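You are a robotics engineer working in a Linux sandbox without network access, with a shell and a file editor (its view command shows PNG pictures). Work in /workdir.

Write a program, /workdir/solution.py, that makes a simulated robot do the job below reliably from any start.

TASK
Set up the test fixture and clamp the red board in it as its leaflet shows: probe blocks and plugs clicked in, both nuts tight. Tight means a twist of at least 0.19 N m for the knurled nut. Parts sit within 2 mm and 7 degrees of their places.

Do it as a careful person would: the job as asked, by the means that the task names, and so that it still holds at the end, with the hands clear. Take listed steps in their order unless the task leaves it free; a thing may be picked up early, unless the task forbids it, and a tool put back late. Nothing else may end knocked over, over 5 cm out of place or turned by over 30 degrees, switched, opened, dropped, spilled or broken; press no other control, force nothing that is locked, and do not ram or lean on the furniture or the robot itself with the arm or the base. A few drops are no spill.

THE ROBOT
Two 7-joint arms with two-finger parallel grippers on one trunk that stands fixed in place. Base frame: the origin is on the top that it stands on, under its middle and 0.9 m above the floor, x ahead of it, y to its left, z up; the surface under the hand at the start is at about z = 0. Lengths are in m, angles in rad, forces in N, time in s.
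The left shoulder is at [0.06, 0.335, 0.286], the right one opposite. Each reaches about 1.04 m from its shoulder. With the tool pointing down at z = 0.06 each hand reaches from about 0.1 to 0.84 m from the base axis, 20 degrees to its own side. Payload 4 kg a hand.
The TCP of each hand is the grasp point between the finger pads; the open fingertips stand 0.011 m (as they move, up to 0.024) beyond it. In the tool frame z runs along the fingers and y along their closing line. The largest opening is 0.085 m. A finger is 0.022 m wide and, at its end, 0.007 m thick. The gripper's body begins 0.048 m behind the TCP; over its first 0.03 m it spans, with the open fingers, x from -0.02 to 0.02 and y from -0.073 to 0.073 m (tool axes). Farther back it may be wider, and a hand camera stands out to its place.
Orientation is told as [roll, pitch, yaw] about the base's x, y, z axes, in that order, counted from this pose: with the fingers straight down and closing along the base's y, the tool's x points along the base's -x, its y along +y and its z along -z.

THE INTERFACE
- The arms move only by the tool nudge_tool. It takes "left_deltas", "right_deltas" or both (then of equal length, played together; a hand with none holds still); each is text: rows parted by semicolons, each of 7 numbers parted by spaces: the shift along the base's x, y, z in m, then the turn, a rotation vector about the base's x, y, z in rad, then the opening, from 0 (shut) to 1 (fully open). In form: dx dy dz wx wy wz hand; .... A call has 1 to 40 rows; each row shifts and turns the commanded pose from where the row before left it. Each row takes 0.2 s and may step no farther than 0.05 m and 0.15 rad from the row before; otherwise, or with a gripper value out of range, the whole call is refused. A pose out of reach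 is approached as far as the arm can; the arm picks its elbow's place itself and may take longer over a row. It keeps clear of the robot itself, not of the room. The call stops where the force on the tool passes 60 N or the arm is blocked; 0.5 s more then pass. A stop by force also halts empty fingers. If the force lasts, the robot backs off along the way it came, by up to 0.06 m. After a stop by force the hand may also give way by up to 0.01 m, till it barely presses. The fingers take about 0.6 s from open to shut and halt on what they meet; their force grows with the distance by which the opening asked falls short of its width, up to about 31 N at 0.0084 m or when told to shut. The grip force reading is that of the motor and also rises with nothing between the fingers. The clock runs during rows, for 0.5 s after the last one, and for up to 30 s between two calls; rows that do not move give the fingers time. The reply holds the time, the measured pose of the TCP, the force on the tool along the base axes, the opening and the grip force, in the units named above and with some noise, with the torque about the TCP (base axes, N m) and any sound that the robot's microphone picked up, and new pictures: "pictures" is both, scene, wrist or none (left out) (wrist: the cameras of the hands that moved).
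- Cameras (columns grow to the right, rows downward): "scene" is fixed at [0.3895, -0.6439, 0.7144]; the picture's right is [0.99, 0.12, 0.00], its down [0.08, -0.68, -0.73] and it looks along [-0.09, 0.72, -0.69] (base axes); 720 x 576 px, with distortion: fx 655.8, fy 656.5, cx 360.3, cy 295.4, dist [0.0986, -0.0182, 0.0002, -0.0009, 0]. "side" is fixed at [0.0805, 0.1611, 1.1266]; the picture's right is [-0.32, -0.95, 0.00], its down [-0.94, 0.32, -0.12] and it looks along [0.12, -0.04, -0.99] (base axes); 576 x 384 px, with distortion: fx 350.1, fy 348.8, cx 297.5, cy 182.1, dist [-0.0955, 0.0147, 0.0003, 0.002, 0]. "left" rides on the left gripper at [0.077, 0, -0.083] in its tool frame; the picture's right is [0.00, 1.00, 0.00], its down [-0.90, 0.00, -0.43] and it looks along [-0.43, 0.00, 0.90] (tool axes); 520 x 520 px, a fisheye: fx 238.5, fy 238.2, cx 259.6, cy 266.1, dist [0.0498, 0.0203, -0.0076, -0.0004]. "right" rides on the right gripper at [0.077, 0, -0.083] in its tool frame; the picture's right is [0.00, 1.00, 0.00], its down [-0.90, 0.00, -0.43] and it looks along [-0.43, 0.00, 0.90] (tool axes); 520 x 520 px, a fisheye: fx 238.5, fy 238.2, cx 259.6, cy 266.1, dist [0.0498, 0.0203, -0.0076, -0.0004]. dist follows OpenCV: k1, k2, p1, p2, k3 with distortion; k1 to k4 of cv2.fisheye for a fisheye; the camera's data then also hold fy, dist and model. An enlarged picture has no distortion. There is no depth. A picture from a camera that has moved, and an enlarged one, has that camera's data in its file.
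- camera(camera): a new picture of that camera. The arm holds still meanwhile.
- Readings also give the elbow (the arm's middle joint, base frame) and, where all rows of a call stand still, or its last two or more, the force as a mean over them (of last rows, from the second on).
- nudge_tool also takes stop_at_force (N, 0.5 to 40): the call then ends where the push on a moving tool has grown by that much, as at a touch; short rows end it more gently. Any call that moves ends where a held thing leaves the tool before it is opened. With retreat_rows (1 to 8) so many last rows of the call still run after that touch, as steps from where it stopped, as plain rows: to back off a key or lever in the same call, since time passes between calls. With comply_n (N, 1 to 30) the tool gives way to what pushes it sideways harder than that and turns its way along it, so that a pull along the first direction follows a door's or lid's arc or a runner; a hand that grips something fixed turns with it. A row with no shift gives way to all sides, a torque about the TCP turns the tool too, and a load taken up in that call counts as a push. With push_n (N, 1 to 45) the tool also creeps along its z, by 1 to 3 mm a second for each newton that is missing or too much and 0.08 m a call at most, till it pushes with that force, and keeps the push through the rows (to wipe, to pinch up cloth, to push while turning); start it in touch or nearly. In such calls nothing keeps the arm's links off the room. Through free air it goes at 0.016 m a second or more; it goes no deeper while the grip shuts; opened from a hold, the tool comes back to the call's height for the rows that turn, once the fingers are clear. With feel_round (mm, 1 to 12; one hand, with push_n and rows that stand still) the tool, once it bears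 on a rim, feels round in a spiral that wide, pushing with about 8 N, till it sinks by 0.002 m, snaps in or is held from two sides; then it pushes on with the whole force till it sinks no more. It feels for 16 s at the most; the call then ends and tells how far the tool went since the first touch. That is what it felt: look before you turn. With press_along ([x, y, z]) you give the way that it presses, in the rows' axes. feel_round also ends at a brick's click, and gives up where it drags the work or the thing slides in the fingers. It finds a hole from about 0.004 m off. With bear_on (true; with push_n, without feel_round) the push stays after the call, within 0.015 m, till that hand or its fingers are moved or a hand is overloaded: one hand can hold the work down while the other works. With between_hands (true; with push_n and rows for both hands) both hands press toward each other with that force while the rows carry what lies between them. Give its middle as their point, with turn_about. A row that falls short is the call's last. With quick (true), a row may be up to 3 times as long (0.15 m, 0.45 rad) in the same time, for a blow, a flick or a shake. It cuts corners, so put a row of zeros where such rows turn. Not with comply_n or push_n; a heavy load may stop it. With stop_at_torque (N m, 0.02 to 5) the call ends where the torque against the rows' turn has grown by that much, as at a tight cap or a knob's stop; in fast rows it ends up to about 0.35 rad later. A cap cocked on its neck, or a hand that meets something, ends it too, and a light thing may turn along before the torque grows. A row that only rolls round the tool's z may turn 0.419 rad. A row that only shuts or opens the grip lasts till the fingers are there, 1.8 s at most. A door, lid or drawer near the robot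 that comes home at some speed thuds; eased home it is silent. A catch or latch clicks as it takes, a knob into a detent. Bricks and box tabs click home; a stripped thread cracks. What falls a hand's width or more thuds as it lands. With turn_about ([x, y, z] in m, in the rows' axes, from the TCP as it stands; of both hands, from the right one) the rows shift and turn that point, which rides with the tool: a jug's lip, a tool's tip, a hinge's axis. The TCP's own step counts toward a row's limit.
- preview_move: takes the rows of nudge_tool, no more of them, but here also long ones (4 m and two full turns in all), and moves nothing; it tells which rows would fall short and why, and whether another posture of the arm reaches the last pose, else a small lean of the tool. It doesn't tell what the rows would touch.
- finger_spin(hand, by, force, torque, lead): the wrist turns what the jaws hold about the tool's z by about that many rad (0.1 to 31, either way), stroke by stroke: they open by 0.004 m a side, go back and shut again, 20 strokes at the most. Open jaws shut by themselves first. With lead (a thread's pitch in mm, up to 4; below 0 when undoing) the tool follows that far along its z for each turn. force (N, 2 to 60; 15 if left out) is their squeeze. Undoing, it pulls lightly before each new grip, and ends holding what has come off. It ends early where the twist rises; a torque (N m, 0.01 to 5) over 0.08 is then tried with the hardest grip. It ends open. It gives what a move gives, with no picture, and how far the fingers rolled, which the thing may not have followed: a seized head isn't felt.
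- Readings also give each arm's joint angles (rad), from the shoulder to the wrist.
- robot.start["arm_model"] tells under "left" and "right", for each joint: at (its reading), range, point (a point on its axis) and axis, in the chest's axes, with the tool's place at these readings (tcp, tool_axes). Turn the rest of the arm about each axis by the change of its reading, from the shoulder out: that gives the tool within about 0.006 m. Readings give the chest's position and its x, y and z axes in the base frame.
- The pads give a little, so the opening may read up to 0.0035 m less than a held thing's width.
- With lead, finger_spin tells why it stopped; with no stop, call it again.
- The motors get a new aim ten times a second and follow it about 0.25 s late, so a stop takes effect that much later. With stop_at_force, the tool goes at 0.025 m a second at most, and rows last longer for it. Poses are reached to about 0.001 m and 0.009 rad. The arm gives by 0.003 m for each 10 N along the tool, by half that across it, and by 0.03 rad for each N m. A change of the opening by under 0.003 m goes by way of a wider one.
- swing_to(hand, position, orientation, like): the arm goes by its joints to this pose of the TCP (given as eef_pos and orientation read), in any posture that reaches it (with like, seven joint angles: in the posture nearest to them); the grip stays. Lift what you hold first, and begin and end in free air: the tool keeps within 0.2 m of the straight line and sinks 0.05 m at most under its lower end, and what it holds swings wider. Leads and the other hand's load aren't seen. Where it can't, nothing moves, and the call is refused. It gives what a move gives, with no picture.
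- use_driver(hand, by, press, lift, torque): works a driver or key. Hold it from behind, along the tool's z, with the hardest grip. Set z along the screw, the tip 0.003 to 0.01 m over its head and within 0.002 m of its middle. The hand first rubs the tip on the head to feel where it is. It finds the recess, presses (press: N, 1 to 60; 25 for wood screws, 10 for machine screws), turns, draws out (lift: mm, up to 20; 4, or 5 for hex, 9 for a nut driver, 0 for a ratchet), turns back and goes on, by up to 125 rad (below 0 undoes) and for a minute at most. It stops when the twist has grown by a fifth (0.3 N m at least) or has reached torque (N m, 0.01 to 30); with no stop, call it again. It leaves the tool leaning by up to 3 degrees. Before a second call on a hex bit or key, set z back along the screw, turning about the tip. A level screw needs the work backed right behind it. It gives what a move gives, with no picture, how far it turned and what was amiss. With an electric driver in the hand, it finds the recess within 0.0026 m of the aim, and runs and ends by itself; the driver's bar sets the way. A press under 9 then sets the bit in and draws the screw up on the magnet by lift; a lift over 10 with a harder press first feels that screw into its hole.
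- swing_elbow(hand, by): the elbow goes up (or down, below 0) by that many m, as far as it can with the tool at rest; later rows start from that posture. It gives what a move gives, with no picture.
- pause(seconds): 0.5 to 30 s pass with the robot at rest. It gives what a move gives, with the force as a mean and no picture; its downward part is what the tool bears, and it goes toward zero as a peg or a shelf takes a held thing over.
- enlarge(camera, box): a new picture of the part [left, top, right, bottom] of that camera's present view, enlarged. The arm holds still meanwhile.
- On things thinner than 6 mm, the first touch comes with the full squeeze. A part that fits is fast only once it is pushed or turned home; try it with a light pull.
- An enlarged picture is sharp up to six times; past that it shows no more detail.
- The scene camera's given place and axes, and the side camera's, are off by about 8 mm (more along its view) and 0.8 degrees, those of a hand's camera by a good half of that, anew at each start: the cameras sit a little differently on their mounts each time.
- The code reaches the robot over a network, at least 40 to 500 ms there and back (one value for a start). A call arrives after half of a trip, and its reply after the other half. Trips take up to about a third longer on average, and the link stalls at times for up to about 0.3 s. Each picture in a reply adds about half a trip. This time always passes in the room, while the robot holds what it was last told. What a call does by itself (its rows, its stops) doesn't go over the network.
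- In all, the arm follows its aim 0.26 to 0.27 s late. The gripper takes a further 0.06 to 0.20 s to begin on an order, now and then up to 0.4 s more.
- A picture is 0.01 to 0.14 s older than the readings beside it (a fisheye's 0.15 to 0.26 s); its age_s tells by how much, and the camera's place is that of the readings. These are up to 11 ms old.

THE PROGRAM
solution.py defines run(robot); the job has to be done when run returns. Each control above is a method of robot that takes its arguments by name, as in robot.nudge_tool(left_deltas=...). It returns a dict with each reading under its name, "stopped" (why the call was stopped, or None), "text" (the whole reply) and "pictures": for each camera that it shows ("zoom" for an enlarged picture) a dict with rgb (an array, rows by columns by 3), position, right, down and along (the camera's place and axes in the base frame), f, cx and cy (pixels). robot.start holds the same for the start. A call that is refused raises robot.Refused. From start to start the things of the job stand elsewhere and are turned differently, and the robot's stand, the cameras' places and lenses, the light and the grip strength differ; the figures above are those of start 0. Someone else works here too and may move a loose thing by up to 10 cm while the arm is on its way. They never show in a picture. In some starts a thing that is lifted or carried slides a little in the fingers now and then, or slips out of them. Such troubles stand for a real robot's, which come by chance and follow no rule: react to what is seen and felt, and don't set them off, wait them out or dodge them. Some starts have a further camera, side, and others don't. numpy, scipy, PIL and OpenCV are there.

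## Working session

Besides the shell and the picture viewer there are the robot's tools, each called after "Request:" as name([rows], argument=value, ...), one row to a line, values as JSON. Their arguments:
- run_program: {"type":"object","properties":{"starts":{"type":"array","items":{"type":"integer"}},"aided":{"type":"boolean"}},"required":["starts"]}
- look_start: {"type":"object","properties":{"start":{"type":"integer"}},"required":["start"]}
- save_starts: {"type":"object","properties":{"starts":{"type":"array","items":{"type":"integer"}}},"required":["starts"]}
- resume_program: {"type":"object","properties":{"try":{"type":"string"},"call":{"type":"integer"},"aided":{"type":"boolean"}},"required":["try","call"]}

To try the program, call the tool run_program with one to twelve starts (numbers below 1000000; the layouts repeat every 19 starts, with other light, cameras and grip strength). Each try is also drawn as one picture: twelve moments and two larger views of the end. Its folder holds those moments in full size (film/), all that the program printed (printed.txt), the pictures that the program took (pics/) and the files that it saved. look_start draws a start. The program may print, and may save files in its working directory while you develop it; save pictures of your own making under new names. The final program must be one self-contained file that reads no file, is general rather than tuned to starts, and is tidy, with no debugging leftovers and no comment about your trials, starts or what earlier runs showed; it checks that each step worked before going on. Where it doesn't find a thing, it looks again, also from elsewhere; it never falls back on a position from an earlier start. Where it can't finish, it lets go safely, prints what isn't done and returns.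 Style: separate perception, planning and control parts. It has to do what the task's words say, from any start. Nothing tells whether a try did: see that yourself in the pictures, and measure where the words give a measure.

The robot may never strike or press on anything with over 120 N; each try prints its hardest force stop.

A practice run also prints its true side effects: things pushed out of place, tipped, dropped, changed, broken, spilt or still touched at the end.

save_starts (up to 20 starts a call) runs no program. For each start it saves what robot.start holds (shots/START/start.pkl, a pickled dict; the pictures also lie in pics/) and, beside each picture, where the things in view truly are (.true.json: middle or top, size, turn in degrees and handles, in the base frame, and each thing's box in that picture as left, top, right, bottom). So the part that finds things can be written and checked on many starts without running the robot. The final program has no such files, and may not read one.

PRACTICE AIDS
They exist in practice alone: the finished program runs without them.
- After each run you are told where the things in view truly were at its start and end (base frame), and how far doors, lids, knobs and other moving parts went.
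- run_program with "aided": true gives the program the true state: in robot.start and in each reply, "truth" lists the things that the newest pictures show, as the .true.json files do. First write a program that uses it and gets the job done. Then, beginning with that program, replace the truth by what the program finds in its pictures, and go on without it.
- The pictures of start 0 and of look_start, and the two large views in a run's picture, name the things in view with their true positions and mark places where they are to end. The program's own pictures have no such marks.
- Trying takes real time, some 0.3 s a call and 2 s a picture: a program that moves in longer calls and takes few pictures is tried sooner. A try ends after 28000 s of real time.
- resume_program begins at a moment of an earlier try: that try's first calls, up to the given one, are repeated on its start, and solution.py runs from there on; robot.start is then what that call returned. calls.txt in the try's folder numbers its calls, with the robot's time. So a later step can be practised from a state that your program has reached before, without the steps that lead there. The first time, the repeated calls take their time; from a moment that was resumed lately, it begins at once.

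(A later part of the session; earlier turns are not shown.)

```bash
cd /workdir && ls && wc -l src/*.py dev/*.py && cat build.sh && cat src/a_base.py src/b_things.py
```

```text
__pycache__
build.sh
dev
pics
runs
shots
solution.py
src
start0
tr.py
   176 src/a_base.py
   111 src/b_things.py
   228 src/c_view.py
   186 src/d_find.py
    96 src/d_search.py
   331 src/e_plan.py
   113 src/f_control.py
   203 src/g_job.py
    42 dev/cal0.py
    42 dev/cal1.py
    23 dev/dims.py
    42 dev/hooks.py
     9 dev/hooks_now.py
    44 dev/hooks_truth0.py
     4 dev/lib.py
    32 dev/plan_test.py
    10 dev/sheet.py
    54 dev/svy.py
    27 dev/t1.py
    13 dev/t2.py
    12 dev/t3.py
     8 dev/t4.py
    85 dev/xlib.py
  1891 total
#!/bin/bash
# build.sh [dev [checkpoint]]: concatenates src to solution.py; with dev, appends the development hooks
cd /workdir
cat src/*.py > solution.py
if [ "$1" = dev ]; then printf '\n\nRESUME = "%s"\nexec(open("/workdir/dev/hooks.py").read())\n' "$2" >> solution.py; fi
python3 -c "import ast;ast.parse(open('solution.py').read())"
"""Set up the bed-of-nails test fixture and clamp the red board in it.

The file has these parts: geometry, the things of the job, perception, planning, control and the job itself.
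Lengths are in metres and poses are 4 x 4 matrices in the robot's base frame, unless a comment says otherwise.
"""
import copy
import itertools
from dataclasses import dataclass, field

import cv2
import numpy as np
from scipy.optimize import least_squares
from scipy.spatial.transform import Rotation

# ======================================================================================================================
# Geometry
# ======================================================================================================================

MM = 0.001
X, Y, Z = np.eye(3)


def dot(a, b):
    return np.einsum("...i,...i->...", a, b)


def length_of(v):
    return np.sqrt(dot(v, v))


def unit(v):
    return v / (length_of(v)[..., None] + 1e-12)


def turn(vector):
    """The rotation matrix of a rotation vector."""
    return cv2.Rodrigues(np.asarray(vector, float))[0]


def turn_vector(rotation):
    return Rotation.from_matrix(rotation).as_rotvec()


def turn_onto(a, b):
    """The smallest rotation that takes the unit vector a to the unit vector b."""
    axis = np.cross(a, b)
    if np.linalg.norm(axis) < 1e-9:
        axis = np.cross(a, X if abs(a[0]) < 0.9 else Y)
    return turn(unit(axis) * np.arccos(np.clip(a @ b, -1, 1)))


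def frame(position=(0, 0, 0), rotation=np.eye(3)):
    pose = np.eye(4)
    pose[:3, :3], pose[:3, 3] = rotation, position
    return pose


def inverse(pose):
    return frame(-pose[:3, :3].T @ pose[:3, 3], pose[:3, :3].T)


def apply(pose, points):
    return np.asarray(points) @ pose[:3, :3].T + pose[:3, 3]


def shifted(pose, step):
    return frame(pose[:3, 3] + step, pose[:3, :3])


def heading(vector):
    return np.arctan2(vector[..., 1], vector[..., 0])


def tilt(pose):
    """The angle between a pose's z axis and the vertical."""
    return np.arccos(np.clip(pose[2, 2], -1, 1))


def gap(a, b):
    """The distance and the angle between two poses."""
    return np.linalg.norm(a[:3, 3] - b[:3, 3]), np.linalg.norm(turn_vector(a[:3, :3] @ b[:3, :3].T))


class Shape:
    """A rigid body of upright boxes and cylinders with flat marks on it, given in millimetres.

    boxes, panes: (x, y, foot, top, length, width); panes are see-through.  rounds: (x, y, foot, top, radius).
    circles: (x, y, z, radius).  oblongs: (x, y, z, length, width).  pitch: the spacing of points on its edges.
    """

    def __init__(self, boxes=(), rounds=(), panes=(), circles=(), oblongs=(), pitch=1.5):
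        self.boxes, self.panes = (np.reshape(b, (-1, 6)) * MM for b in (boxes, panes))
        self.rounds = np.reshape(rounds, (-1, 5)) * MM
        self.pitch = pitch * MM
        pieces, hull = [], []
        for x, y, foot, top, length, width in [*self.boxes, *self.panes]:
            low, high = self._corners(x, y, foot, length, width), self._corners(x, y, top, length, width)
            pieces += self._loop(low) + self._loop(high) + [self._line(a, b) for a, b in zip(low, high)]
            hull += [low, high]
        for x, y, foot, top, radius in self.rounds:
            rims = [self._circle(x, y, z, radius) for z in (foot, top)]
            pieces += rims
            hull += [points for points, _ in rims]
        pieces += [self._circle(*c) for c in np.reshape(circles, (-1, 4)) * MM]
        for oblong in np.reshape(oblongs, (-1, 5)) * MM:
            pieces += self._loop(self._corners(*oblong))
        self.points, self.tangents = (np.vstack(a) for a in zip(*pieces))
        self.hull = np.vstack(hull)
        self.middle = (self.hull.min(0) + self.hull.max(0)) / 2
        self.reach = np.linalg.norm(self.hull - self.middle, axis=1).max()

    @staticmethod
    def _corners(x, y, z, length, width):
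        return np.array([[x + a * length / 2, y + b * width / 2, z] for a, b in ((-1, -1), (1, -1), (1, 1), (-1, 1))])

    def _line(self, a, b):
        n = min(max(round(length_of(b - a) / self.pitch), 1), 24)
        return a + (np.arange(0.5, n) / n)[:, None] * (b - a), np.ones((n, 1)) * unit(b - a)

    def _loop(self, corners):
        return [self._line(a, b) for a, b in zip(corners, np.roll(corners, -1, 0))]

    def _circle(self, x, y, z, radius):
        angles = np.linspace(0, 2 * np.pi, max(12, round(2 * np.pi * radius / self.pitch)), endpoint=False)
        out = np.c_[np.cos(angles), np.sin(angles), 0 * angles]
        return [x, y, z] + radius * out, np.cross(Z, out)

    def edges(self, eye):
        """Points and tangents of the edges and outlines that are in view from the eye (all in the shape's frame)."""
        pieces = [(self.points, self.tangents)]
        for x, y, foot, top, radius in self.rounds:
            to_eye = eye - [x, y, 0]
            spread = np.arccos(min(1, radius / (np.hypot(*to_eye[:2]) + 1e-9)))
            for angle in heading(to_eye) + np.array([-spread, spread]):
                side = np.array([x + radius * np.cos(angle), y + radius * np.sin(angle), 0])
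                pieces.append(self._line(side + foot * Z, side + top * Z))
        points, tangents = (np.vstack(a) for a in zip(*pieces))
        keep = ~self.hides(points, eye) & (np.abs(dot(tangents, unit(eye - points))) < 0.93)
        return points[keep], tangents[keep]

    def hides(self, points, eye, margin=-0.1 * MM):
        """Which points have the shape, grown by the margin, between themselves and the eye."""
        hidden, start = np.zeros(len(points), bool), np.ascontiguousarray(points.T)
        way = eye[:, None] - start + 1e-12
        for x, y, foot, top, length, width in self.boxes:
            low = (np.array([[x - length / 2], [y - width / 2], [foot]]) - margin - start) / way
            high = (np.array([[x + length / 2], [y + width / 2], [top]]) + margin - start) / way
            hidden |= np.minimum(low, high).max(0, initial=0) < np.maximum(low, high).min(0, initial=1)
        for x, y, foot, top, radius in self.rounds:
            low, high = (foot - margin - start[2]) / way[2], (top + margin - start[2]) / way[2]
            first, last = np.maximum(np.minimum(low, high), 0), np.minimum(np.maximum(low, high), 1)
            u, v = start[0] - x, start[1] - y
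            nearest = np.minimum(np.maximum(-(u * way[0] + v * way[1]) / (way[0] ** 2 + way[1] ** 2), first), last)
            hidden |= (first < last) & (np.hypot(u + nearest * way[0], v + nearest * way[1]) < radius + margin)
        return hidden

    def distance(self, points):
        """The signed distance of points (in the shape's frame) from its surface."""
        x, y, z = np.moveaxis(points, -1, 0)
        excesses = [(abs(x - b[0]) - b[4] / 2, abs(y - b[1]) - b[5] / 2, np.maximum(b[2] - z, z - b[3]))
                    for b in [*self.boxes, *self.panes]]
        excesses += [(np.hypot(x - r[0], y - r[1]) - r[4], np.maximum(r[2] - z, z - r[3])) for r in self.rounds]
        nearest = np.full(x.shape, np.inf)
        for excess in map(np.array, excesses):
            nearest = np.minimum(nearest, np.sqrt((excess.clip(0) ** 2).sum(0)) + excess.max(0).clip(None, 0))
        return nearest

    def resting(self, rotation, x, y, level=0.0):
        """The pose with this rotation in which the middle is over (x, y) and the lowest point is at the level."""
        middle = rotation @ self.middle
        return frame([x - middle[0], y - middle[1], level - (self.hull @ rotation[2]).min()], rotation)


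def distance_from(solids, points):
    """The distance of the points from the nearest of the solids, which are (shape, pose) pairs."""
    return np.min([shape.distance(apply(inverse(pose), points)) for shape, pose in solids], axis=0)


# ======================================================================================================================
# The things of the job and the leaflet's steps (sizes in millimetres)
# ======================================================================================================================

SIDES = (-1, 1)
DECK, STUD_TOP, TRAY = 36, 95, 13

# The fixture's frame lies on the bench under its middle: x runs to the leaflet's right, y away from the sockets.
FIXTURE = Shape(
    boxes=[(0, 0, 0, 24, 219.5, 169.5), (0, 18, 24, DECK, 214, 116)]
    + [(34 * a, -66.3, 24, 33.4, 33, 13.5) for a in SIDES],
    rounds=[(92 * a, 18, DECK, STUD_TOP - 1.5, 3) for a in SIDES],
    circles=[(56 * a, 18 + 32 * b, DECK, r) for a in SIDES for b in SIDES for r in (3, 6.05)],
    oblongs=[(24 * a, 18 + 19 * b, DECK, 24.5, 10.5) for a in SIDES for b in SIDES], pitch=2.5)

# Colours as (hue in degrees, its tolerance, least and most saturation, least and most brightness), the bench being white.
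COLOURS = {"deck": (44, 10, 0.25, 0.5, 0.55, 1.3), "ledge": (212, 15, 0.17, 0.42, 0.25, 0.8),
           "red": (0, 12, 0.25, 1, 0.2, 3), "orange": (22, 9, 0.42, 1, 0.3, 3), "yellow": (44, 12, 0.47, 1, 0.25, 3),
           "blue": (224, 15, 0.38, 1, 0.25, 3), "purple": (265, 20, 0.25, 1, 0.2, 3), "black": (0, 180, 0, 0.3, 0, 0.3),
           "dark": (0, 180, 0, 0.25, 0, 0.5),
           "pale": (0, 180, 0, 0.18, 0.5, 3), "steel": (220, 80, 0.01, 0.18, 0.3, 3), "white": (45, 80, 0.005, 0.18, 0.4, 3)}

# The leaflet's frame lies in the middle of its lower edge, with y running up the sheet.
LEAFLET = Shape(boxes=[(0, 150, -2, 0, 421, 300)], pitch=8,
                oblongs=[(0, 137.5, 0, 402, 263), (0, 138, 0, 402, 88), (0, 181.5, 0, 202, 175)])
LEAFLET_STANCE = turn(-Z * np.pi / 2) @ turn(X * np.pi / 3)

ON_SIDE = (turn(X * np.pi / 2), turn(Y * np.pi / 2))
ON_HEAD = turn(X * np.pi)


@dataclass(frozen=True, eq=False)
class Kind:
    """A kind of part.  Its frame lies under its middle when it stands as it does in the fixture.

    hold: (foot, top, length, width) of the piece that the fingers take.  floor: how far down they may reach on it.
    yaws: in how many ways it fits its place.  rests: the other ways in which it can lie on the bench.
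    entry: its way down from the first touch to its seat.  push: the force that seats it, in N.
    """
    shape: Shape
    hold: tuple
    floor: float
    yaws: int
    rests: tuple
    entry: float
    push: float

    @property
    def round(self):
        return self.yaws > 2

    @property
    def core(self):
        """The middle of the hold."""
        return Z * (self.hold[0] + self.hold[1]) / 2 * MM


STEM = (0, 0, 1, 8.5, 2.9)
BLOCK = Kind(Shape(boxes=[(0, 0, 0, 7.6, 24, 10), (0, 0, 7.6, 18.9, 29.7, 15.8)]),
             hold=(7.6, 18.9, 29.7, 15.8), floor=9.5, yaws=2, rests=(*ON_SIDE, ON_HEAD), entry=7.6, push=25)
PIN = Kind(Shape(rounds=[STEM, (0, 0, 8.5, 24.6, 6), (0, 0, 24.6, 29.5, 1.9)], pitch=1),
           hold=(8.5, 24.6, 12, 12), floor=10.3, yaws=24, rests=ON_SIDE[:1], entry=8.5, push=10)
POST = Kind(Shape(rounds=[STEM, (0, 0, 8.5, 24.6, 6)], pitch=1),
            hold=(8.5, 24.6, 12, 12), floor=10.3, yaws=24, rests=(ON_SIDE[0], ON_HEAD), entry=8.5, push=10)
BOARD = Kind(Shape(boxes=[(0, 0, 0, 1.6, 128, 80), (0, 0, 1.6, 14.2, 26.4, 20.5), (-8, -32.5, 1.6, 9.5, 44, 6.8)],
                   circles=[(56 * a, 32 * a, 1.6, r) for a in SIDES for r in (2.24, 4.2)],
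                   oblongs=[(-37.7, 4, 3, 11, 11), (36, 4, 3, 11, 11)], pitch=2),
             hold=(1.6, 14.2, 26.4, 20.5), floor=4, yaws=1, rests=(), entry=6.4, push=8)
SLEEVE = Kind(Shape(rounds=[(0, 0, 0, 39.8, 8.9)], circles=[(0, 0, z, 3.45) for z in (0, 39.8)]),
              hold=(14, 39.8, 17.8, 17.8), floor=16, yaws=24, rests=ON_SIDE[:1], entry=STUD_TOP - DECK, push=8)
PLATE = Kind(Shape(boxes=[(0, 0, 30, 51.7, 48.8, 16.3)], panes=[(0, 0, 22, 30, 214, 84)],
                   rounds=[(40 * a, 22 * b, 0, 22, 4) for a in SIDES for b in SIDES],
                   circles=[(92 * a, 0, z, 3.6) for a in SIDES for z in (22, 30)], pitch=2),
             hold=(30, 51.7, 48.8, 16.3), floor=33, yaws=2, rests=(), entry=19, push=8)
NUT = Kind(Shape(rounds=[(0, 0, 0, 4.5, 6.5), (0, 0, 4.5, 15, 13)], circles=[(0, 0, z, 3.3) for z in (0, 15)]),
           hold=(4.5, 15, 26, 26), floor=4.5, yaws=24, rests=(ON_SIDE[0], ON_HEAD), entry=11, push=8)
PLUG = Kind(Shape(boxes=[(0, 0, 0, 8.4, 27, 8), (0, 0, 8.4, 30.7, 34, 14.5)]),
            hold=(8.4, 30.7, 34, 14.5), floor=14, yaws=2, rests=(*ON_SIDE, ON_HEAD), entry=8.4, push=25)


@dataclass(eq=False)
class Part:
    """A part, its seat in the fixture's frame, and its pose in the base frame where that is known."""
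    name: str
    kind: Kind
    colour: str
    seat: tuple
    pose: np.ndarray = None
    seated: bool = False


def leaflet_steps():
    """The parts in the leaflet's order."""
    return [Part("red probe block", BLOCK, "red", (-24, 37, 28.4)),
            Part("yellow probe block", BLOCK, "yellow", (24, 37, 28.4)),
            Part("blue probe block", BLOCK, "blue", (-24, -1, 28.4)),
            Part("orange probe block", BLOCK, "orange", (24, -1, 28.4)),
            Part("front locating pin", PIN, "steel", (-56, -14, 27.5)),
            Part("back locating pin", PIN, "steel", (56, 50, 27.5)),
            Part("back support post", POST, "white", (-56, 50, 27.5)),
            Part("front support post", POST, "white", (56, -14, 27.5)),
            Part("red board", BOARD, "red", (0, 18, 52.1)),
            Part("left stop sleeve", SLEEVE, "black", (-92, 18, DECK)),
            Part("right stop sleeve", SLEEVE, "black", (92, 18, DECK)),
            Part("pressure plate", PLATE, "dark", (0, 18, 54)),
            Part("left knurled nut", NUT, "yellow", (-92, 18, 84)),
            Part("right knurled nut", NUT, "yellow", (92, 18, 84)),
            Part("purple plug", PLUG, "purple", (-34, -66.3, 25)),
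            Part("white plug", PLUG, "white", (34, -66.3, 25))]
```

```bash
cd /workdir && cat src/c_view.py
```

```text
# ======================================================================================================================
# Perception: pictures, and fitting shapes to their edges
# ======================================================================================================================

def bench_white(rgb):
    """The colour of the bench, which is the largest bright thing in a wide picture."""
    pixels = rgb[::3, ::3].reshape(-1, 3).astype(np.float32)
    brightness = pixels.sum(1)
    low, high = np.percentile(brightness, [75, 92])
    return np.median(pixels[(brightness >= low) & (brightness <= high)], axis=0)


class View:
    """A picture with its camera.

    mount corrects the camera's given pose, cover lists the (shape, pose) pairs that may stand in front of things,
    white is the colour in which this camera shows the bench, and filled marks the pixels that hold something.
    """

    def __init__(self, picture, mount=np.eye(4), cover=(), white=None, filled=None):
        left, _, right = np.linalg.svd(np.array([picture[k] for k in ("right", "down", "along")]).T)
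        self.given = frame(picture["position"], left @ right)
        self.pose = self.given @ mount
        self.focal = np.array([picture["f"], picture.get("fy", picture["f"])])
        self.centre = np.array([picture["cx"], picture["cy"]])
        self.fisheye = np.array(picture["dist"], float) if picture.get("model") == "fisheye" else None
        self.rgb = picture["rgb"]
        self.cover = list(cover)
        self.white = bench_white(self.rgb) if white is None else white
        self.filled = np.ones(self.rgb.shape[:2], np.uint8) if filled is None else filled.astype(np.uint8)
        if self.fisheye is not None:
            self.filled = cv2.circle(0 * self.filled, self.centre.astype(int), int(0.55 * len(self.rgb)), 1, -1)
        self._tensors = {}

    @property
    def eye(self):
        return self.pose[:3, 3]

    def project(self, points):
        local = (points - self.eye) @ self.pose[:3, :3]
        if self.fisheye is None:
            return local[..., :2] / np.maximum(local[..., 2:], 1e-3) * self.focal + self.centre
        off = length_of(local[..., :2])[..., None] + 1e-12
        angle = np.arctan2(off, local[..., 2:])
        bent = angle * np.polyval([*self.fisheye[::-1], 1], np.minimum(angle, 1.5) ** 2)
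        return local[..., :2] / off * bent * self.focal + self.centre

    def rays(self, pixels):
        flat = (np.asarray(pixels, float) - self.centre) / self.focal
        if self.fisheye is None:
            return unit(np.concatenate([flat, np.ones_like(flat[..., :1])], -1)) @ self.pose[:3, :3].T
        angles = np.linspace(0, 1.5, 300)
        angle = np.interp(np.linalg.norm(flat, axis=-1, keepdims=True),
                          angles * np.polyval([*self.fisheye[::-1], 1], angles ** 2), angles)
        return np.concatenate([unit(flat) * np.sin(angle), np.cos(angle)], -1) @ self.pose[:3, :3].T

    def on_level(self, pixels, level):
        rays = self.rays(pixels)
        return self.eye + rays * ((level - self.eye[2]) / np.minimum(rays[..., 2:], -1e-3))

    def pixel_size(self, point):
        return np.linalg.norm(point - self.eye) / self.focal[0]

    def shows(self, points, margin=0.5 * MM):
        """Which points are inside the picture and not covered."""
        pixels = self.project(points)
        inside = (pixels > 3) & (pixels < np.array(self.rgb.shape[1::-1]) - 4)
        shown = inside[..., 0] & inside[..., 1]
        shown[shown] = self.filled[tuple(pixels[shown].astype(int).T[::-1])] > 0
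        for shape, pose in self.cover:
            back = inverse(pose)
            shown[shown] = ~shape.hides(apply(back, points[shown]), apply(back, self.eye), margin)
        return shown

    def around(self, point, radius):
        """The part of this view that shows a ball, with no more cover than may hide some of it."""
        ball = point + radius * np.array(list(itertools.product(np.linspace(-1, 1, 5), repeat=3)))
        pixels, size = self.project(ball), np.array(self.rgb.shape[1::-1])
        low = np.clip(pixels.min(0), 0, size - 16).astype(int)
        high = np.clip(pixels.max(0), low + 16, size).astype(int)
        part, window = copy.copy(self), np.s_[low[1]:high[1], low[0]:high[0]]
        part.rgb, part.filled, part.centre, part._tensors = self.rgb[window], self.filled[window], self.centre - low, {}
        part.cover = [(shape, pose) for shape, pose in self.cover
                      if shape.hides(apply(inverse(pose), ball), apply(inverse(pose), self.eye), radius / 4).any()]
        return part

    def sample(self, image, pixels):
        flat = pixels.reshape(-1, pixels.shape[-2], 2).astype(np.float32, copy=False)
        values = cv2.remap(image, flat, None, cv2.INTER_LINEAR, borderMode=cv2.BORDER_REPLICATE)
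        return values.reshape(*pixels.shape[:-1], *image.shape[2:])

    def colours(self, points):
        """Hue, saturation and brightness at the points, with the bench as white."""
        rgb = self.sample(cv2.blur(self.rgb, (3, 3)), self.project(points)) / self.white
        return cv2.cvtColor(rgb.reshape(-1, 1, 3).astype(np.float32), cv2.COLOR_RGB2HSV).reshape(rgb.shape)

    def tensor(self, blur):
        """Products of the colour gradients (xx, xy, yy) at this blur, and the contrast that counts as an edge."""
        if blur not in self._tensors:
            image = cv2.GaussianBlur(np.log(self.rgb.astype(np.float32) + 25), (0, 0), blur)
            gx, gy = (cv2.Sobel(image, -1, *order, scale=blur / 8) for order in ((1, 0), (0, 1)))
            products = np.dstack([dot(gx, gx), dot(gx, gy), dot(gy, gy)]) / 3
            noise = np.sqrt(np.percentile(products[::4, ::4, 0] + products[::4, ::4, 2], 30))
            self._tensors[blur] = products, max(0.008, 2.8 * noise)
        return self._tensors[blur]

    def contrast(self, pixels, normals, blur):
        """The contrast across the normals at the pixels, in units of what counts as an edge."""
        products, threshold = self.tensor(blur)
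        xx, xy, yy = np.moveaxis(self.sample(products, pixels), -1, 0)
        u, v = np.moveaxis(normals.astype(np.float32), -1, 0)
        across = np.maximum(xx * u * u + 2 * xy * u * v + yy * v * v, 0)
        return np.maximum(np.sqrt(across) - np.sqrt(np.maximum(xx + yy - across, 0)), 0) / threshold


class Outline:
    """The points of a shape's edges that a view shows, with the picture's edges that lie beside them."""

    def __init__(self, view, shape, pose):
        points, tangents = shape.edges(apply(inverse(pose), view.eye))
        shown = view.shows(apply(pose, points))
        self.view, self.points, self.share = view, points[shown], shown.mean()
        self.pixels = view.project(apply(pose, self.points))
        along = unit(view.project(apply(pose, self.points + 1e-4 * tangents[shown])) - self.pixels)
        self.normals = along[:, ::-1] * [1, -1]

    def probe(self, reach):
        """Finds the picture's edges within reach (in pixels) of each point: their offsets and their weights."""
        blur = 1.0 if reach < 14 else 2.0
        steps = np.arange(-np.ceil(reach / blur) - 1, np.ceil(reach / blur) + 2) * blur
        profile = self.view.contrast(self.pixels[:, None] + steps[:, None] * self.normals[:, None],
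                                     self.normals[:, None], blur)
        before, here, after = profile[:, :-2], profile[:, 1:-1], profile[:, 2:]
        self.offsets = steps[1:-1] + blur * np.clip(0.5 * (after - before) / np.maximum(2 * here - before - after, 1e-6), -1, 1)
        self.weights = np.where((here > before) & (here >= after), here ** 2 / (1 + here ** 2), 0)
        self.strengths = self.weights * (1 + 0.3 * np.log1p(here))

    def moved(self, pose):
        return dot(self.view.project(apply(pose, self.points)) - self.pixels, self.normals)

    def pull(self, pose, spread):
        """For each point, how far the picture's edges pull it along its normal, and how firmly."""
        misses = self.offsets - self.moved(pose)[:, None]
        shares = self.strengths * np.exp(-0.5 * (misses / spread) ** 2)
        total = shares.sum(1)
        return (shares * misses).sum(1) / (total + 1e-9), total / (total + 0.2)

    def support(self, spread):
        return (self.weights * np.exp(-0.5 * (self.offsets / spread) ** 2)).max(1)


@dataclass
class Fit:
    """A fitted pose, the share of the shape's edges that the pictures bear out, and how many points were in view."""
    pose: np.ndarray
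    score: float = 0.0
    count: int = 0


def outlines(views, shape, pose):
    return [o for o in (Outline(view, shape, pose) for view in views) if len(o.points) >= 8]


def nudged(shape, pose, step):
    """The pose shifted by step[:3] and turned about the shape's middle by step[3:]."""
    middle, rotation = apply(pose, shape.middle), turn(step[3:])
    return frame(middle + step[:3] + rotation @ (pose[:3, 3] - middle), rotation @ pose[:3, :3])


def rate(views, shape, pose):
    supports = [np.zeros(0)]
    for outline in outlines(views, shape, pose):
        spread = max(0.9, 0.3 * MM / outline.view.pixel_size(apply(pose, shape.middle)))
        outline.probe(min(13.0, 3 * spread))
        supports.append(outline.support(spread))
    supports = np.concatenate(supports)
    return Fit(pose, supports.sum() / (len(supports) + 5), len(supports))


def refine(views, shape, pose, freedom, reach=2 * MM, axes=np.eye(3)):
    """Fits the shape to the edges in the views, starting within reach of the pose.

    freedom gives the likely size of its shifts along, and of its turns about, the three axes.
    """
    basis = np.kron(np.eye(2), axes) * freedom
    step, start = np.zeros(6), pose
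    for size in (reach / 2, reach / 5, 0.15 * MM):
        found = outlines(views, shape, pose)
        spreads, slopes = [], []
        trials = [nudged(shape, start, basis @ (step + 0.01 * e)) for e in np.eye(6)]
        for outline in found:
            spreads.append(max(0.8, size / outline.view.pixel_size(apply(pose, shape.middle))))
            outline.probe(3 * spreads[-1])
            slopes.append(np.array([outline.moved(trial) / 0.01 for trial in trials]).T)
        for _ in range(4):
            normal, right = np.eye(6), -step
            for outline, spread, slope in zip(found, spreads, slopes):
                pull, firmness = outline.pull(pose, spread)
                weighted = slope.T * firmness * min(1, 40 / len(pull)) / spread ** 2
                normal, right = normal + weighted @ slope, right + weighted @ pull
            step = step + np.linalg.solve(normal, right)
            pose = nudged(shape, start, basis @ step)
    return rate(views, shape, pose)


def slide(views, shape, pose, steps, grain):
    """Scores the pose shifted by each of the steps, which are about grain apart."""
    total, count = np.zeros(len(steps)), 5
    for outline in outlines(views, shape, pose):
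        middle = apply(pose, shape.middle)
        every = max(1, len(outline.points) // 50)
        blur = min((1.0, 2.0, 4.0), key=lambda b: abs(b - 0.5 * grain / outline.view.pixel_size(middle)))
        if shape is LEAFLET:
            pixels = outline.view.project(apply(pose, outline.points[::every]) + steps[:, None])
        else:
            moves = outline.view.project(middle + steps) - outline.view.project(middle)
            pixels = outline.pixels[::every].astype(np.float32) + moves[:, None].astype(np.float32)
        contrast = outline.view.contrast(pixels, outline.normals[::every], blur)
        total += (contrast ** 2 / (2 + contrast ** 2)).sum(1)
        count += contrast.shape[1]
    return total / count


def grid(reach, grain, first=X, second=Y):
    line = np.arange(-round(reach / grain), round(reach / grain) + 1) * grain
    return np.array([a * first + b * second for a in line for b in line if np.hypot(a, b) <= reach + grain / 2])
```

```bash
cd /workdir && cat src/d_find.py src/d_search.py
```

```text
# ======================================================================================================================
# Perception: measuring the fixture and the parts
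# ======================================================================================================================

LIKELY, SURE = 0.28, 0.5


class Chart:
    """A grid of places on the bench between two corners: its rows follow x and its columns y."""

    def __init__(self, low, high, pitch):
        self.low, self.high, self.pitch = np.array(low[:2]), np.array(high[:2]), pitch
        self.shape = tuple(((self.high - self.low) / pitch).astype(int) + 1)

    def places(self, cells, level=0.0):
        flat = self.low + np.asarray(cells) * self.pitch
        return np.concatenate([flat, np.full_like(flat[..., :1], level)], -1)

    def points(self, level=0.0):
        return self.places(np.moveaxis(np.indices(self.shape), 0, -1), level)

    def raised(self, image, eye, level):
        """An image of the chart as seen from the eye, redrawn for things at this level."""
        scale, foot = eye[2] / (eye[2] - level), (eye[:2] - self.low) / self.pitch
        warp = np.c_[scale * np.eye(2), (1 - scale) * foot[::-1]]
        return cv2.warpAffine(image, warp, self.shape[::-1], flags=cv2.INTER_LINEAR | cv2.WARP_INVERSE_MAP)


def matches(hsv, colour):
    hue, tolerance, *limits = COLOURS[colour]
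    within = (hsv[..., 1:] >= limits[::2]) & (hsv[..., 1:] <= limits[1::2])
    return within.all(-1) & (np.abs((hsv[..., 0] - hue + 180) % 360 - 180) <= tolerance)


def spot_fixture(views):
    """The fixture's rough pose, from the colours of its deck and its ledge, and how well they match."""
    chart = Chart((0, -0.7), (0.8, 0.95), 5 * MM)
    patch = Chart((-0.14, -0.14), (0.1401, 0.1401), chart.pitch).points()
    best = Fit(np.eye(4))
    for view in views:
        points = chart.points(0.03)
        hsv, shown = view.colours(points), view.shows(points)
        deck, ledge = ((matches(hsv, colour) & shown).astype(np.float32) for colour in ("deck", "ledge"))
        for yaw in np.radians(np.arange(0, 360, 6)):
            x, y, _ = np.moveaxis(patch @ turn(yaw * Z), -1, 0)
            on_deck, on_ledge = (abs(x) < 0.107) & (abs(y - 0.018) < 0.058), (abs(x) < 0.11) & (abs(y + 0.063) < 0.022)
            score = (cv2.filter2D(deck, -1, (on_deck - 0.5 * ~on_deck) / on_deck.sum())
                     + cv2.filter2D(ledge, -1, on_ledge / on_ledge.sum())) / 2
            if score.max() > best.score:
                best = Fit(frame(chart.places(np.unravel_index(score.argmax(), score.shape)), turn(yaw * Z)), score.max())
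    return best


def around(shape, pose, margin):
    """The corners of a level box that holds the shape with this margin."""
    points = apply(pose, shape.hull)
    return np.array(list(itertools.product(*zip(points.min(0) - margin * (X + Y), points.max(0) + margin * (X + Y)))))


def sought(views, shape, pose, reach, grain, yaws=(0,)):
    """The pose, turned by one of the yaws and shifted within reach, in which the shape's edges match the views best."""
    steps = grid(reach, grain)
    poses = [nudged(shape, pose, np.r_[0, 0, 0, 0, 0, yaw]) for yaw in yaws]
    scores = np.array([slide(views, shape, turned, steps, grain) for turned in poses])
    best, step = np.unravel_index(scores.argmax(), scores.shape)
    return shifted(poses[best], steps[step])


def overhead(wide, tiles, chart):
    """One view, as of a camera that looks straight down on the chart, from the enlarged tiles of a wide picture.

    Each tile has its own exposure, which is matched to that of the wide picture.
    """
    eye, size = wide.eye, chart.shape[::-1]
    total, weights = np.zeros((*chart.shape, 3), np.float32), np.zeros(chart.shape, np.float32)
    corners = np.array([(0.2, 0.2), (0.2, 0.8), (0.8, 0.8), (0.8, 0.2)], np.float32) * len(wide.rgb)
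    spots = np.moveaxis(np.mgrid[10:len(wide.rgb):8, 10:len(wide.rgb):8], 0, -1).astype(float)
    ramp = np.minimum(np.arange(len(wide.rgb)), np.arange(len(wide.rgb))[::-1]).clip(0, 25).astype(np.float32)
    for tile in tiles:
        own, seen = tile.sample(tile.rgb, spots) + 1.0, wide.sample(wide.rgb, wide.project(eye + tile.rays(spots))) + 1.0
        bright = (seen.min(-1) >= np.percentile(seen.min(-1), 60)) & (seen.max(-1) > 0.4 * wide.white.max())
        gain = np.median((seen / own)[bright], axis=0) if bright.any() else np.ones(3)
        cells = (tile.on_level(corners, 0)[:, :2] - chart.low) / chart.pitch
        warp = cv2.getPerspectiveTransform(corners, cells[:, ::-1].astype(np.float32))
        weight = cv2.warpPerspective(np.minimum.outer(ramp, ramp), warp, size)
        total += cv2.warpPerspective(tile.rgb * gain.astype(np.float32), warp, size) * weight[..., None]
        weights += weight
    cy, cx = (eye[:2] - chart.low) / chart.pitch
    picture = {"position": eye, "right": Y, "down": X, "along": -Z, "f": eye[2] / chart.pitch, "cx": cx, "cy": cy,
               "rgb": (total / (weights[..., None] + 1e-6)).clip(0, 255).astype(np.uint8)}
    return View(picture, cover=wide.cover, white=wide.white, filled=weights > 4)


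def fit_fixture(views, pose, reach):
    """The fixture's pose on the bench, starting within reach of the given one."""
    if reach > 3 * MM:
        pose = sought(views, FIXTURE, pose, reach, reach / 8)
    return refine(views, FIXTURE, pose, np.array([reach, reach, 1 * MM, 0.003, 0.003, 5 * reach]), 3 * MM)


def calibrate(groups, fixture):
    """From one group of views of the fixture for each camera: how the cameras sit on their mounts, the fixture's pose,
    and how many of the views showed it."""
    def unpack(values):
        mounts = [frame(v[:3] * 4 * MM, turn(v[3:] * 0.007)) for v in values[3:].reshape(-1, 6)]
        return mounts, frame(fixture[:3, 3] * [1, 1, 0] + [*values[:2] * 0.02, 0], turn(Z * values[2] * 0.1) @ fixture[:3, :3])

    def misses(values):
        mounts, pose = unpack(values)
        return np.concatenate([values] + [o.moved(o.view.pose @ inverse(o.view.given @ mounts[k]) @ pose) * weight
                                          for k, o, weight in seen])

    values = np.zeros(3 + 6 * len(groups))
    for reach in (20 * MM, 6 * MM):
        (mounts, pose), seen = unpack(values), []
        for k, view in [(k, view) for k, group in enumerate(groups) for view in group]:
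            view.pose = view.given @ mounts[k]
            start = sought([view], FIXTURE, pose, reach, reach / 8, np.arange(-2, 3) * reach)
            fit = refine([view], FIXTURE, start, np.array([0.005, 0.005, 0.005, 0.01, 0.01, 0.03]), 4 * MM)
            if fit.score > 0.5 and fit.count > 0.4 * len(FIXTURE.points):
                outline = Outline(view, FIXTURE, fit.pose)
                seen.append((k, outline, view.pixel_size(pose[:3, 3]) / (0.3 * MM) * np.sqrt(6 / len(outline.points))))
        values = least_squares(misses, values, loss="soft_l1", f_scale=2).x
    return (*unpack(values), len(seen))


def fit_loose(views, kind, pose, reach):
    """The pose of a loose part, starting within reach of the given one.  It is taken to lie flat if that fits as well."""
    shape, spin = kind.shape, 0 if kind.round else 0.1
    start = sought(views, shape, pose, reach, 1 * MM) if reach else pose
    if shape.reach > 0.05:
        start = refine(views, shape, start, np.array([0.005, 0.005, 0.008, 0.15, 0.15, 0.1]), 8 * MM).pose
    free = refine(views, shape, start, np.array([0.003, 0.003, 0.003, 0.1, 0.1, spin]), 2.5 * MM, pose[:3, :3])
    up = free.pose[2, :3]
    rest = unit(up * [1, 1, 0]) if kind.round and abs(up[2]) < 0.7 else np.sign(up) * (np.abs(up) == np.abs(up).max())
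    flat = shape.resting(free.pose[:3, :3] @ turn_onto(rest, up), *apply(free.pose, shape.middle)[:2])
    if gap(flat, free.pose)[0] < 4 * MM:
        flat = refine(views, shape, flat, np.array([0.002, 0.002, 0.001, 0, 0, 0.05 if rest[2] < 0.7 else spin]), 1.5 * MM)
        if flat.score > free.score - 0.08:
            return Fit(shape.resting(flat.pose[:3, :3], *apply(flat.pose, shape.middle)[:2]), flat.score, flat.count)
    return free


def colour_share(views, kind, colour, pose):
    """How much of a part at this pose has the colour."""
    foot, top, length, width = np.array(kind.hold) * MM
    inside = np.array(list(itertools.product((-0.28, 0, 0.28), repeat=3)))
    points = inside * [0.17, 0.09, 0] if kind is BOARD else kind.core + inside * [length, width, top - foot]
    points = apply(pose, points)
    found = [matches(view.colours(points), colour)[view.shows(points)] for view in views]
    return np.concatenate([[False], *found]).mean()


def recognise(views, kind, colour, seed):
    """The best fit of a part near the seed, in any of the ways in which it can lie.  Its colour counts in its score."""
    large = kind.shape.reach > 0.05
    grain = 3 * MM if large else 1.6 * MM
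    flat, best = grid(7 * grain, grain), Fit(np.eye(4))
    for rests in ([np.eye(3)], kind.rests):
        trials = []
        for rest in rests:
            sector = 2 * np.pi / (kind.yaws if abs(rest[2, 2]) > 0.5 else 1)
            for yaw in np.arange(0, sector - 1e-6, np.pi / (24 if large else 10)):
                pose = frame(seed - turn(yaw * Z) @ rest @ kind.core, turn(yaw * Z) @ rest)
                level = apply(pose, kind.shape.hull)[:, 2].min()
                levels = (0, TRAY * MM) if level < 0.02 else (0, level - 3 * MM, level + 3 * MM)
                steps = np.vstack([flat + (other - level) * Z for other in levels])
                scores = slide(views[:3], kind.shape, pose, steps, grain)
                trials.append((scores.max(), shifted(pose, steps[scores.argmax()])))
        for score, pose in sorted(trials, key=lambda trial: -trial[0])[:3]:
            share = 0.5 + 0.5 * min(1, colour_share(views, kind, colour, pose) / 0.6)
            if 1.3 * score * share > max(best.score, LIKELY):
                fit = fit_loose(views, kind, pose, 0)
                best = max(best, Fit(fit.pose, fit.score * share, fit.count), key=lambda f: f.score)
        if best.score > SURE:
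            break
    return best


def fit_held(view, kind, pose, tool):
    """The pose of a held part.  It can have shifted or turned between the pads; its height is taken as known."""
    level = unit(tool[:3, 1] * [1, 1, 0])
    freedom = np.array([0.002, 0.001, 0.0001, 0.005, 0.03, 0.005])
    return refine([view], kind.shape, pose, freedom, 2.5 * MM, np.array([np.cross(level, Z), level, Z]).T)


# ======================================================================================================================
# Perception: searching the bench
# ======================================================================================================================

def find_leaflet(views, middle):
    """The leaflet's pose.  It leans back from the robot at the far side of the bench."""
    start = frame(apply(middle, 0.56 * X), LEAFLET_STANCE)
    start = sought(views, LEAFLET, start, 0.2, 0.01, np.arange(-6, 7) * 0.05)
    return refine(views, LEAFLET, start, np.array([0.01, 0.01, 0.002, 0.005, 0.02, 0.05]), 0.016)


# The order of the search: large and plainly coloured things first, so that their details are not taken for parts.
FAMILIES = [[(BOARD, "red")], [(PLATE, "dark")], [(PLUG, "purple")], [(BLOCK, "red")], [(BLOCK, "blue")],
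            [(BLOCK, "orange")], [(BLOCK, "yellow"), (NUT, "yellow")], [(SLEEVE, "black")],
            [(PIN, "steel"), (POST, "white")], [(PLUG, "white")]]


def patchiness(mask, blur):
    """How much each place of the mask is the middle of a patch of this size, rather than of a line or a wide field."""
    smooth = cv2.GaussianBlur(mask, (0, 0), blur)
    xx, xy, yy = (cv2.Sobel(smooth, -1, *order, scale=-blur ** 2 / 4) for order in ((2, 0), (1, 1), (0, 2)))
    return (xx + yy - np.hypot(xx - yy, 2 * xy)).clip(0)


class Search:
    """Overhead views of a chart, searched for parts."""

    LEVELS = np.array([6, 12, 18, 24, 30, 37, 44, 52, 62, 75, 90]) * MM

    def __init__(self, views, chart):
        self.views, self.chart = views, Chart(chart.low, chart.high, 3 * chart.pitch)
        self.layers, points, rough = [], self.chart.points(), self.chart.points()[::3, ::3]
        for view in views:
            weight = np.clip((0.72 - np.linalg.norm(rough - view.eye, axis=-1)) / 0.25, 0, 1) * view.shows(rough, 2 * MM)
            weight = cv2.erode(cv2.resize(weight.astype(np.float32), self.chart.shape[::-1]), np.ones((5, 5)))
            grey = cv2.GaussianBlur(np.log(view.rgb.mean(2, dtype=np.float32) + 25), (0, 0), 1.2)
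            sharp = np.clip((np.abs(cv2.Laplacian(grey, -1)) - 0.003) / 0.005, 0, 1)
            hsv = view.colours(points)
            bench = cv2.blur(matches(hsv, "pale").astype(np.float32), (21, 21))
            self.layers.append((view.eye, hsv, cv2.blur(sharp, (3, 3))[::3, ::3].copy(), bench, weight))

    def seeds(self, colour, size):
        """The (vote, point) pairs, best first, at which the views agree on a patch of this colour and about this radius.

        Pale things are told from the pale bench by their sharp edges.
        """
        window = np.ones([2 * int(size / self.chart.pitch) + 1] * 2)
        totals = np.zeros((len(self.LEVELS), *self.chart.shape, 2), np.float32)
        for eye, hsv, sharp, bench, weight in self.layers:
            mask = matches(hsv, colour).astype(np.float32)
            if colour == "pale":
                mask = np.maximum(sharp * cv2.erode(mask, np.ones((3, 3))), mask * (bench < 0.4))
            else:
                mask = cv2.morphologyEx(mask, cv2.MORPH_CLOSE, window[:len(window) // 2, :len(window) // 2])
            patches = patchiness(mask * (weight > 0), 0.75 * size / self.chart.pitch)
            layer = np.dstack([patches * (0.4 + 0.6 * bench) * weight, weight])
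            for total, level in zip(totals, self.LEVELS):
                total += self.chart.raised(layer, eye, level)
        votes = totals[..., 0] / (totals[..., 1] + 0.5) * (1 - 5 * self.LEVELS[:, None, None])
        best, levels = votes.max(0), self.LEVELS[votes.argmax(0)]
        peaks = zip(*np.nonzero((best >= cv2.dilate(best, window)) & (best > 0.012)))
        return [(best[cell], self.chart.places(cell, levels[cell])) for cell in sorted(peaks, key=lambda cell: -best[cell])]

    def nearest(self, point, radius):
        """The views that show the point best, cut down to its surroundings."""
        views = [view for view in self.views if view.shows(point + grid(0.01, 0.01)).mean() > 0.6]
        return [view.around(point, radius) for view in sorted(views, key=lambda view: np.linalg.norm(view.eye - point))[:4]]

    def sight(self, kind, colour, count, known, rivals):
        """Sightings (score, kind, colour, pose) from the best seeds, until so many things are found."""
        size = {BOARD: 0.04, PLATE: 0.018, PLUG: 0.015, BLOCK: 0.012}.get(kind, 0.009)
        seeds = self.seeds("pale" if colour in ("steel", "white") else colour, size)
        seeds = [(vote, seed) for vote, seed in seeds if distance_from(known, seed) > 4 * MM]
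        likely, sure, least_vote = 0, 0, 0
        for vote, seed in seeds[:5 + 3 * count]:
            if sure >= count or likely >= count and vote < 0.5 * least_vote:
                break
            if distance_from(known, seed) > 4 * MM:
                views = self.nearest(seed, 0.025 + kind.shape.reach)
                fit, *sort = max(((recognise(views, *sort, seed), *sort) for sort in [(kind, colour), *rivals]),
                                 key=lambda trial: trial[0].score)
                if fit.score > LIKELY and distance_from(known, apply(fit.pose, sort[0].core)) > 2 * MM:
                    yield fit.score, *sort, fit.pose
                    likely, sure, least_vote = likely + 1, sure + (fit.score > SURE), vote
                    known += [(sort[0].shape, fit.pose)] * int(fit.score > (LIKELY + SURE) / 2)

    def find(self, wanted, known):
        """Sightings of the wanted parts, best first, away from the known things.  Look-alikes are sought together."""
        known, sightings = list(known), []
        for family in FAMILIES:
            count = sum((part.kind, part.colour) in family for part in wanted)
            if count:
                sightings += self.sight(*family[0], count, known, family[1:])
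        return sorted(sightings, key=lambda sighting: -sighting[0])
```

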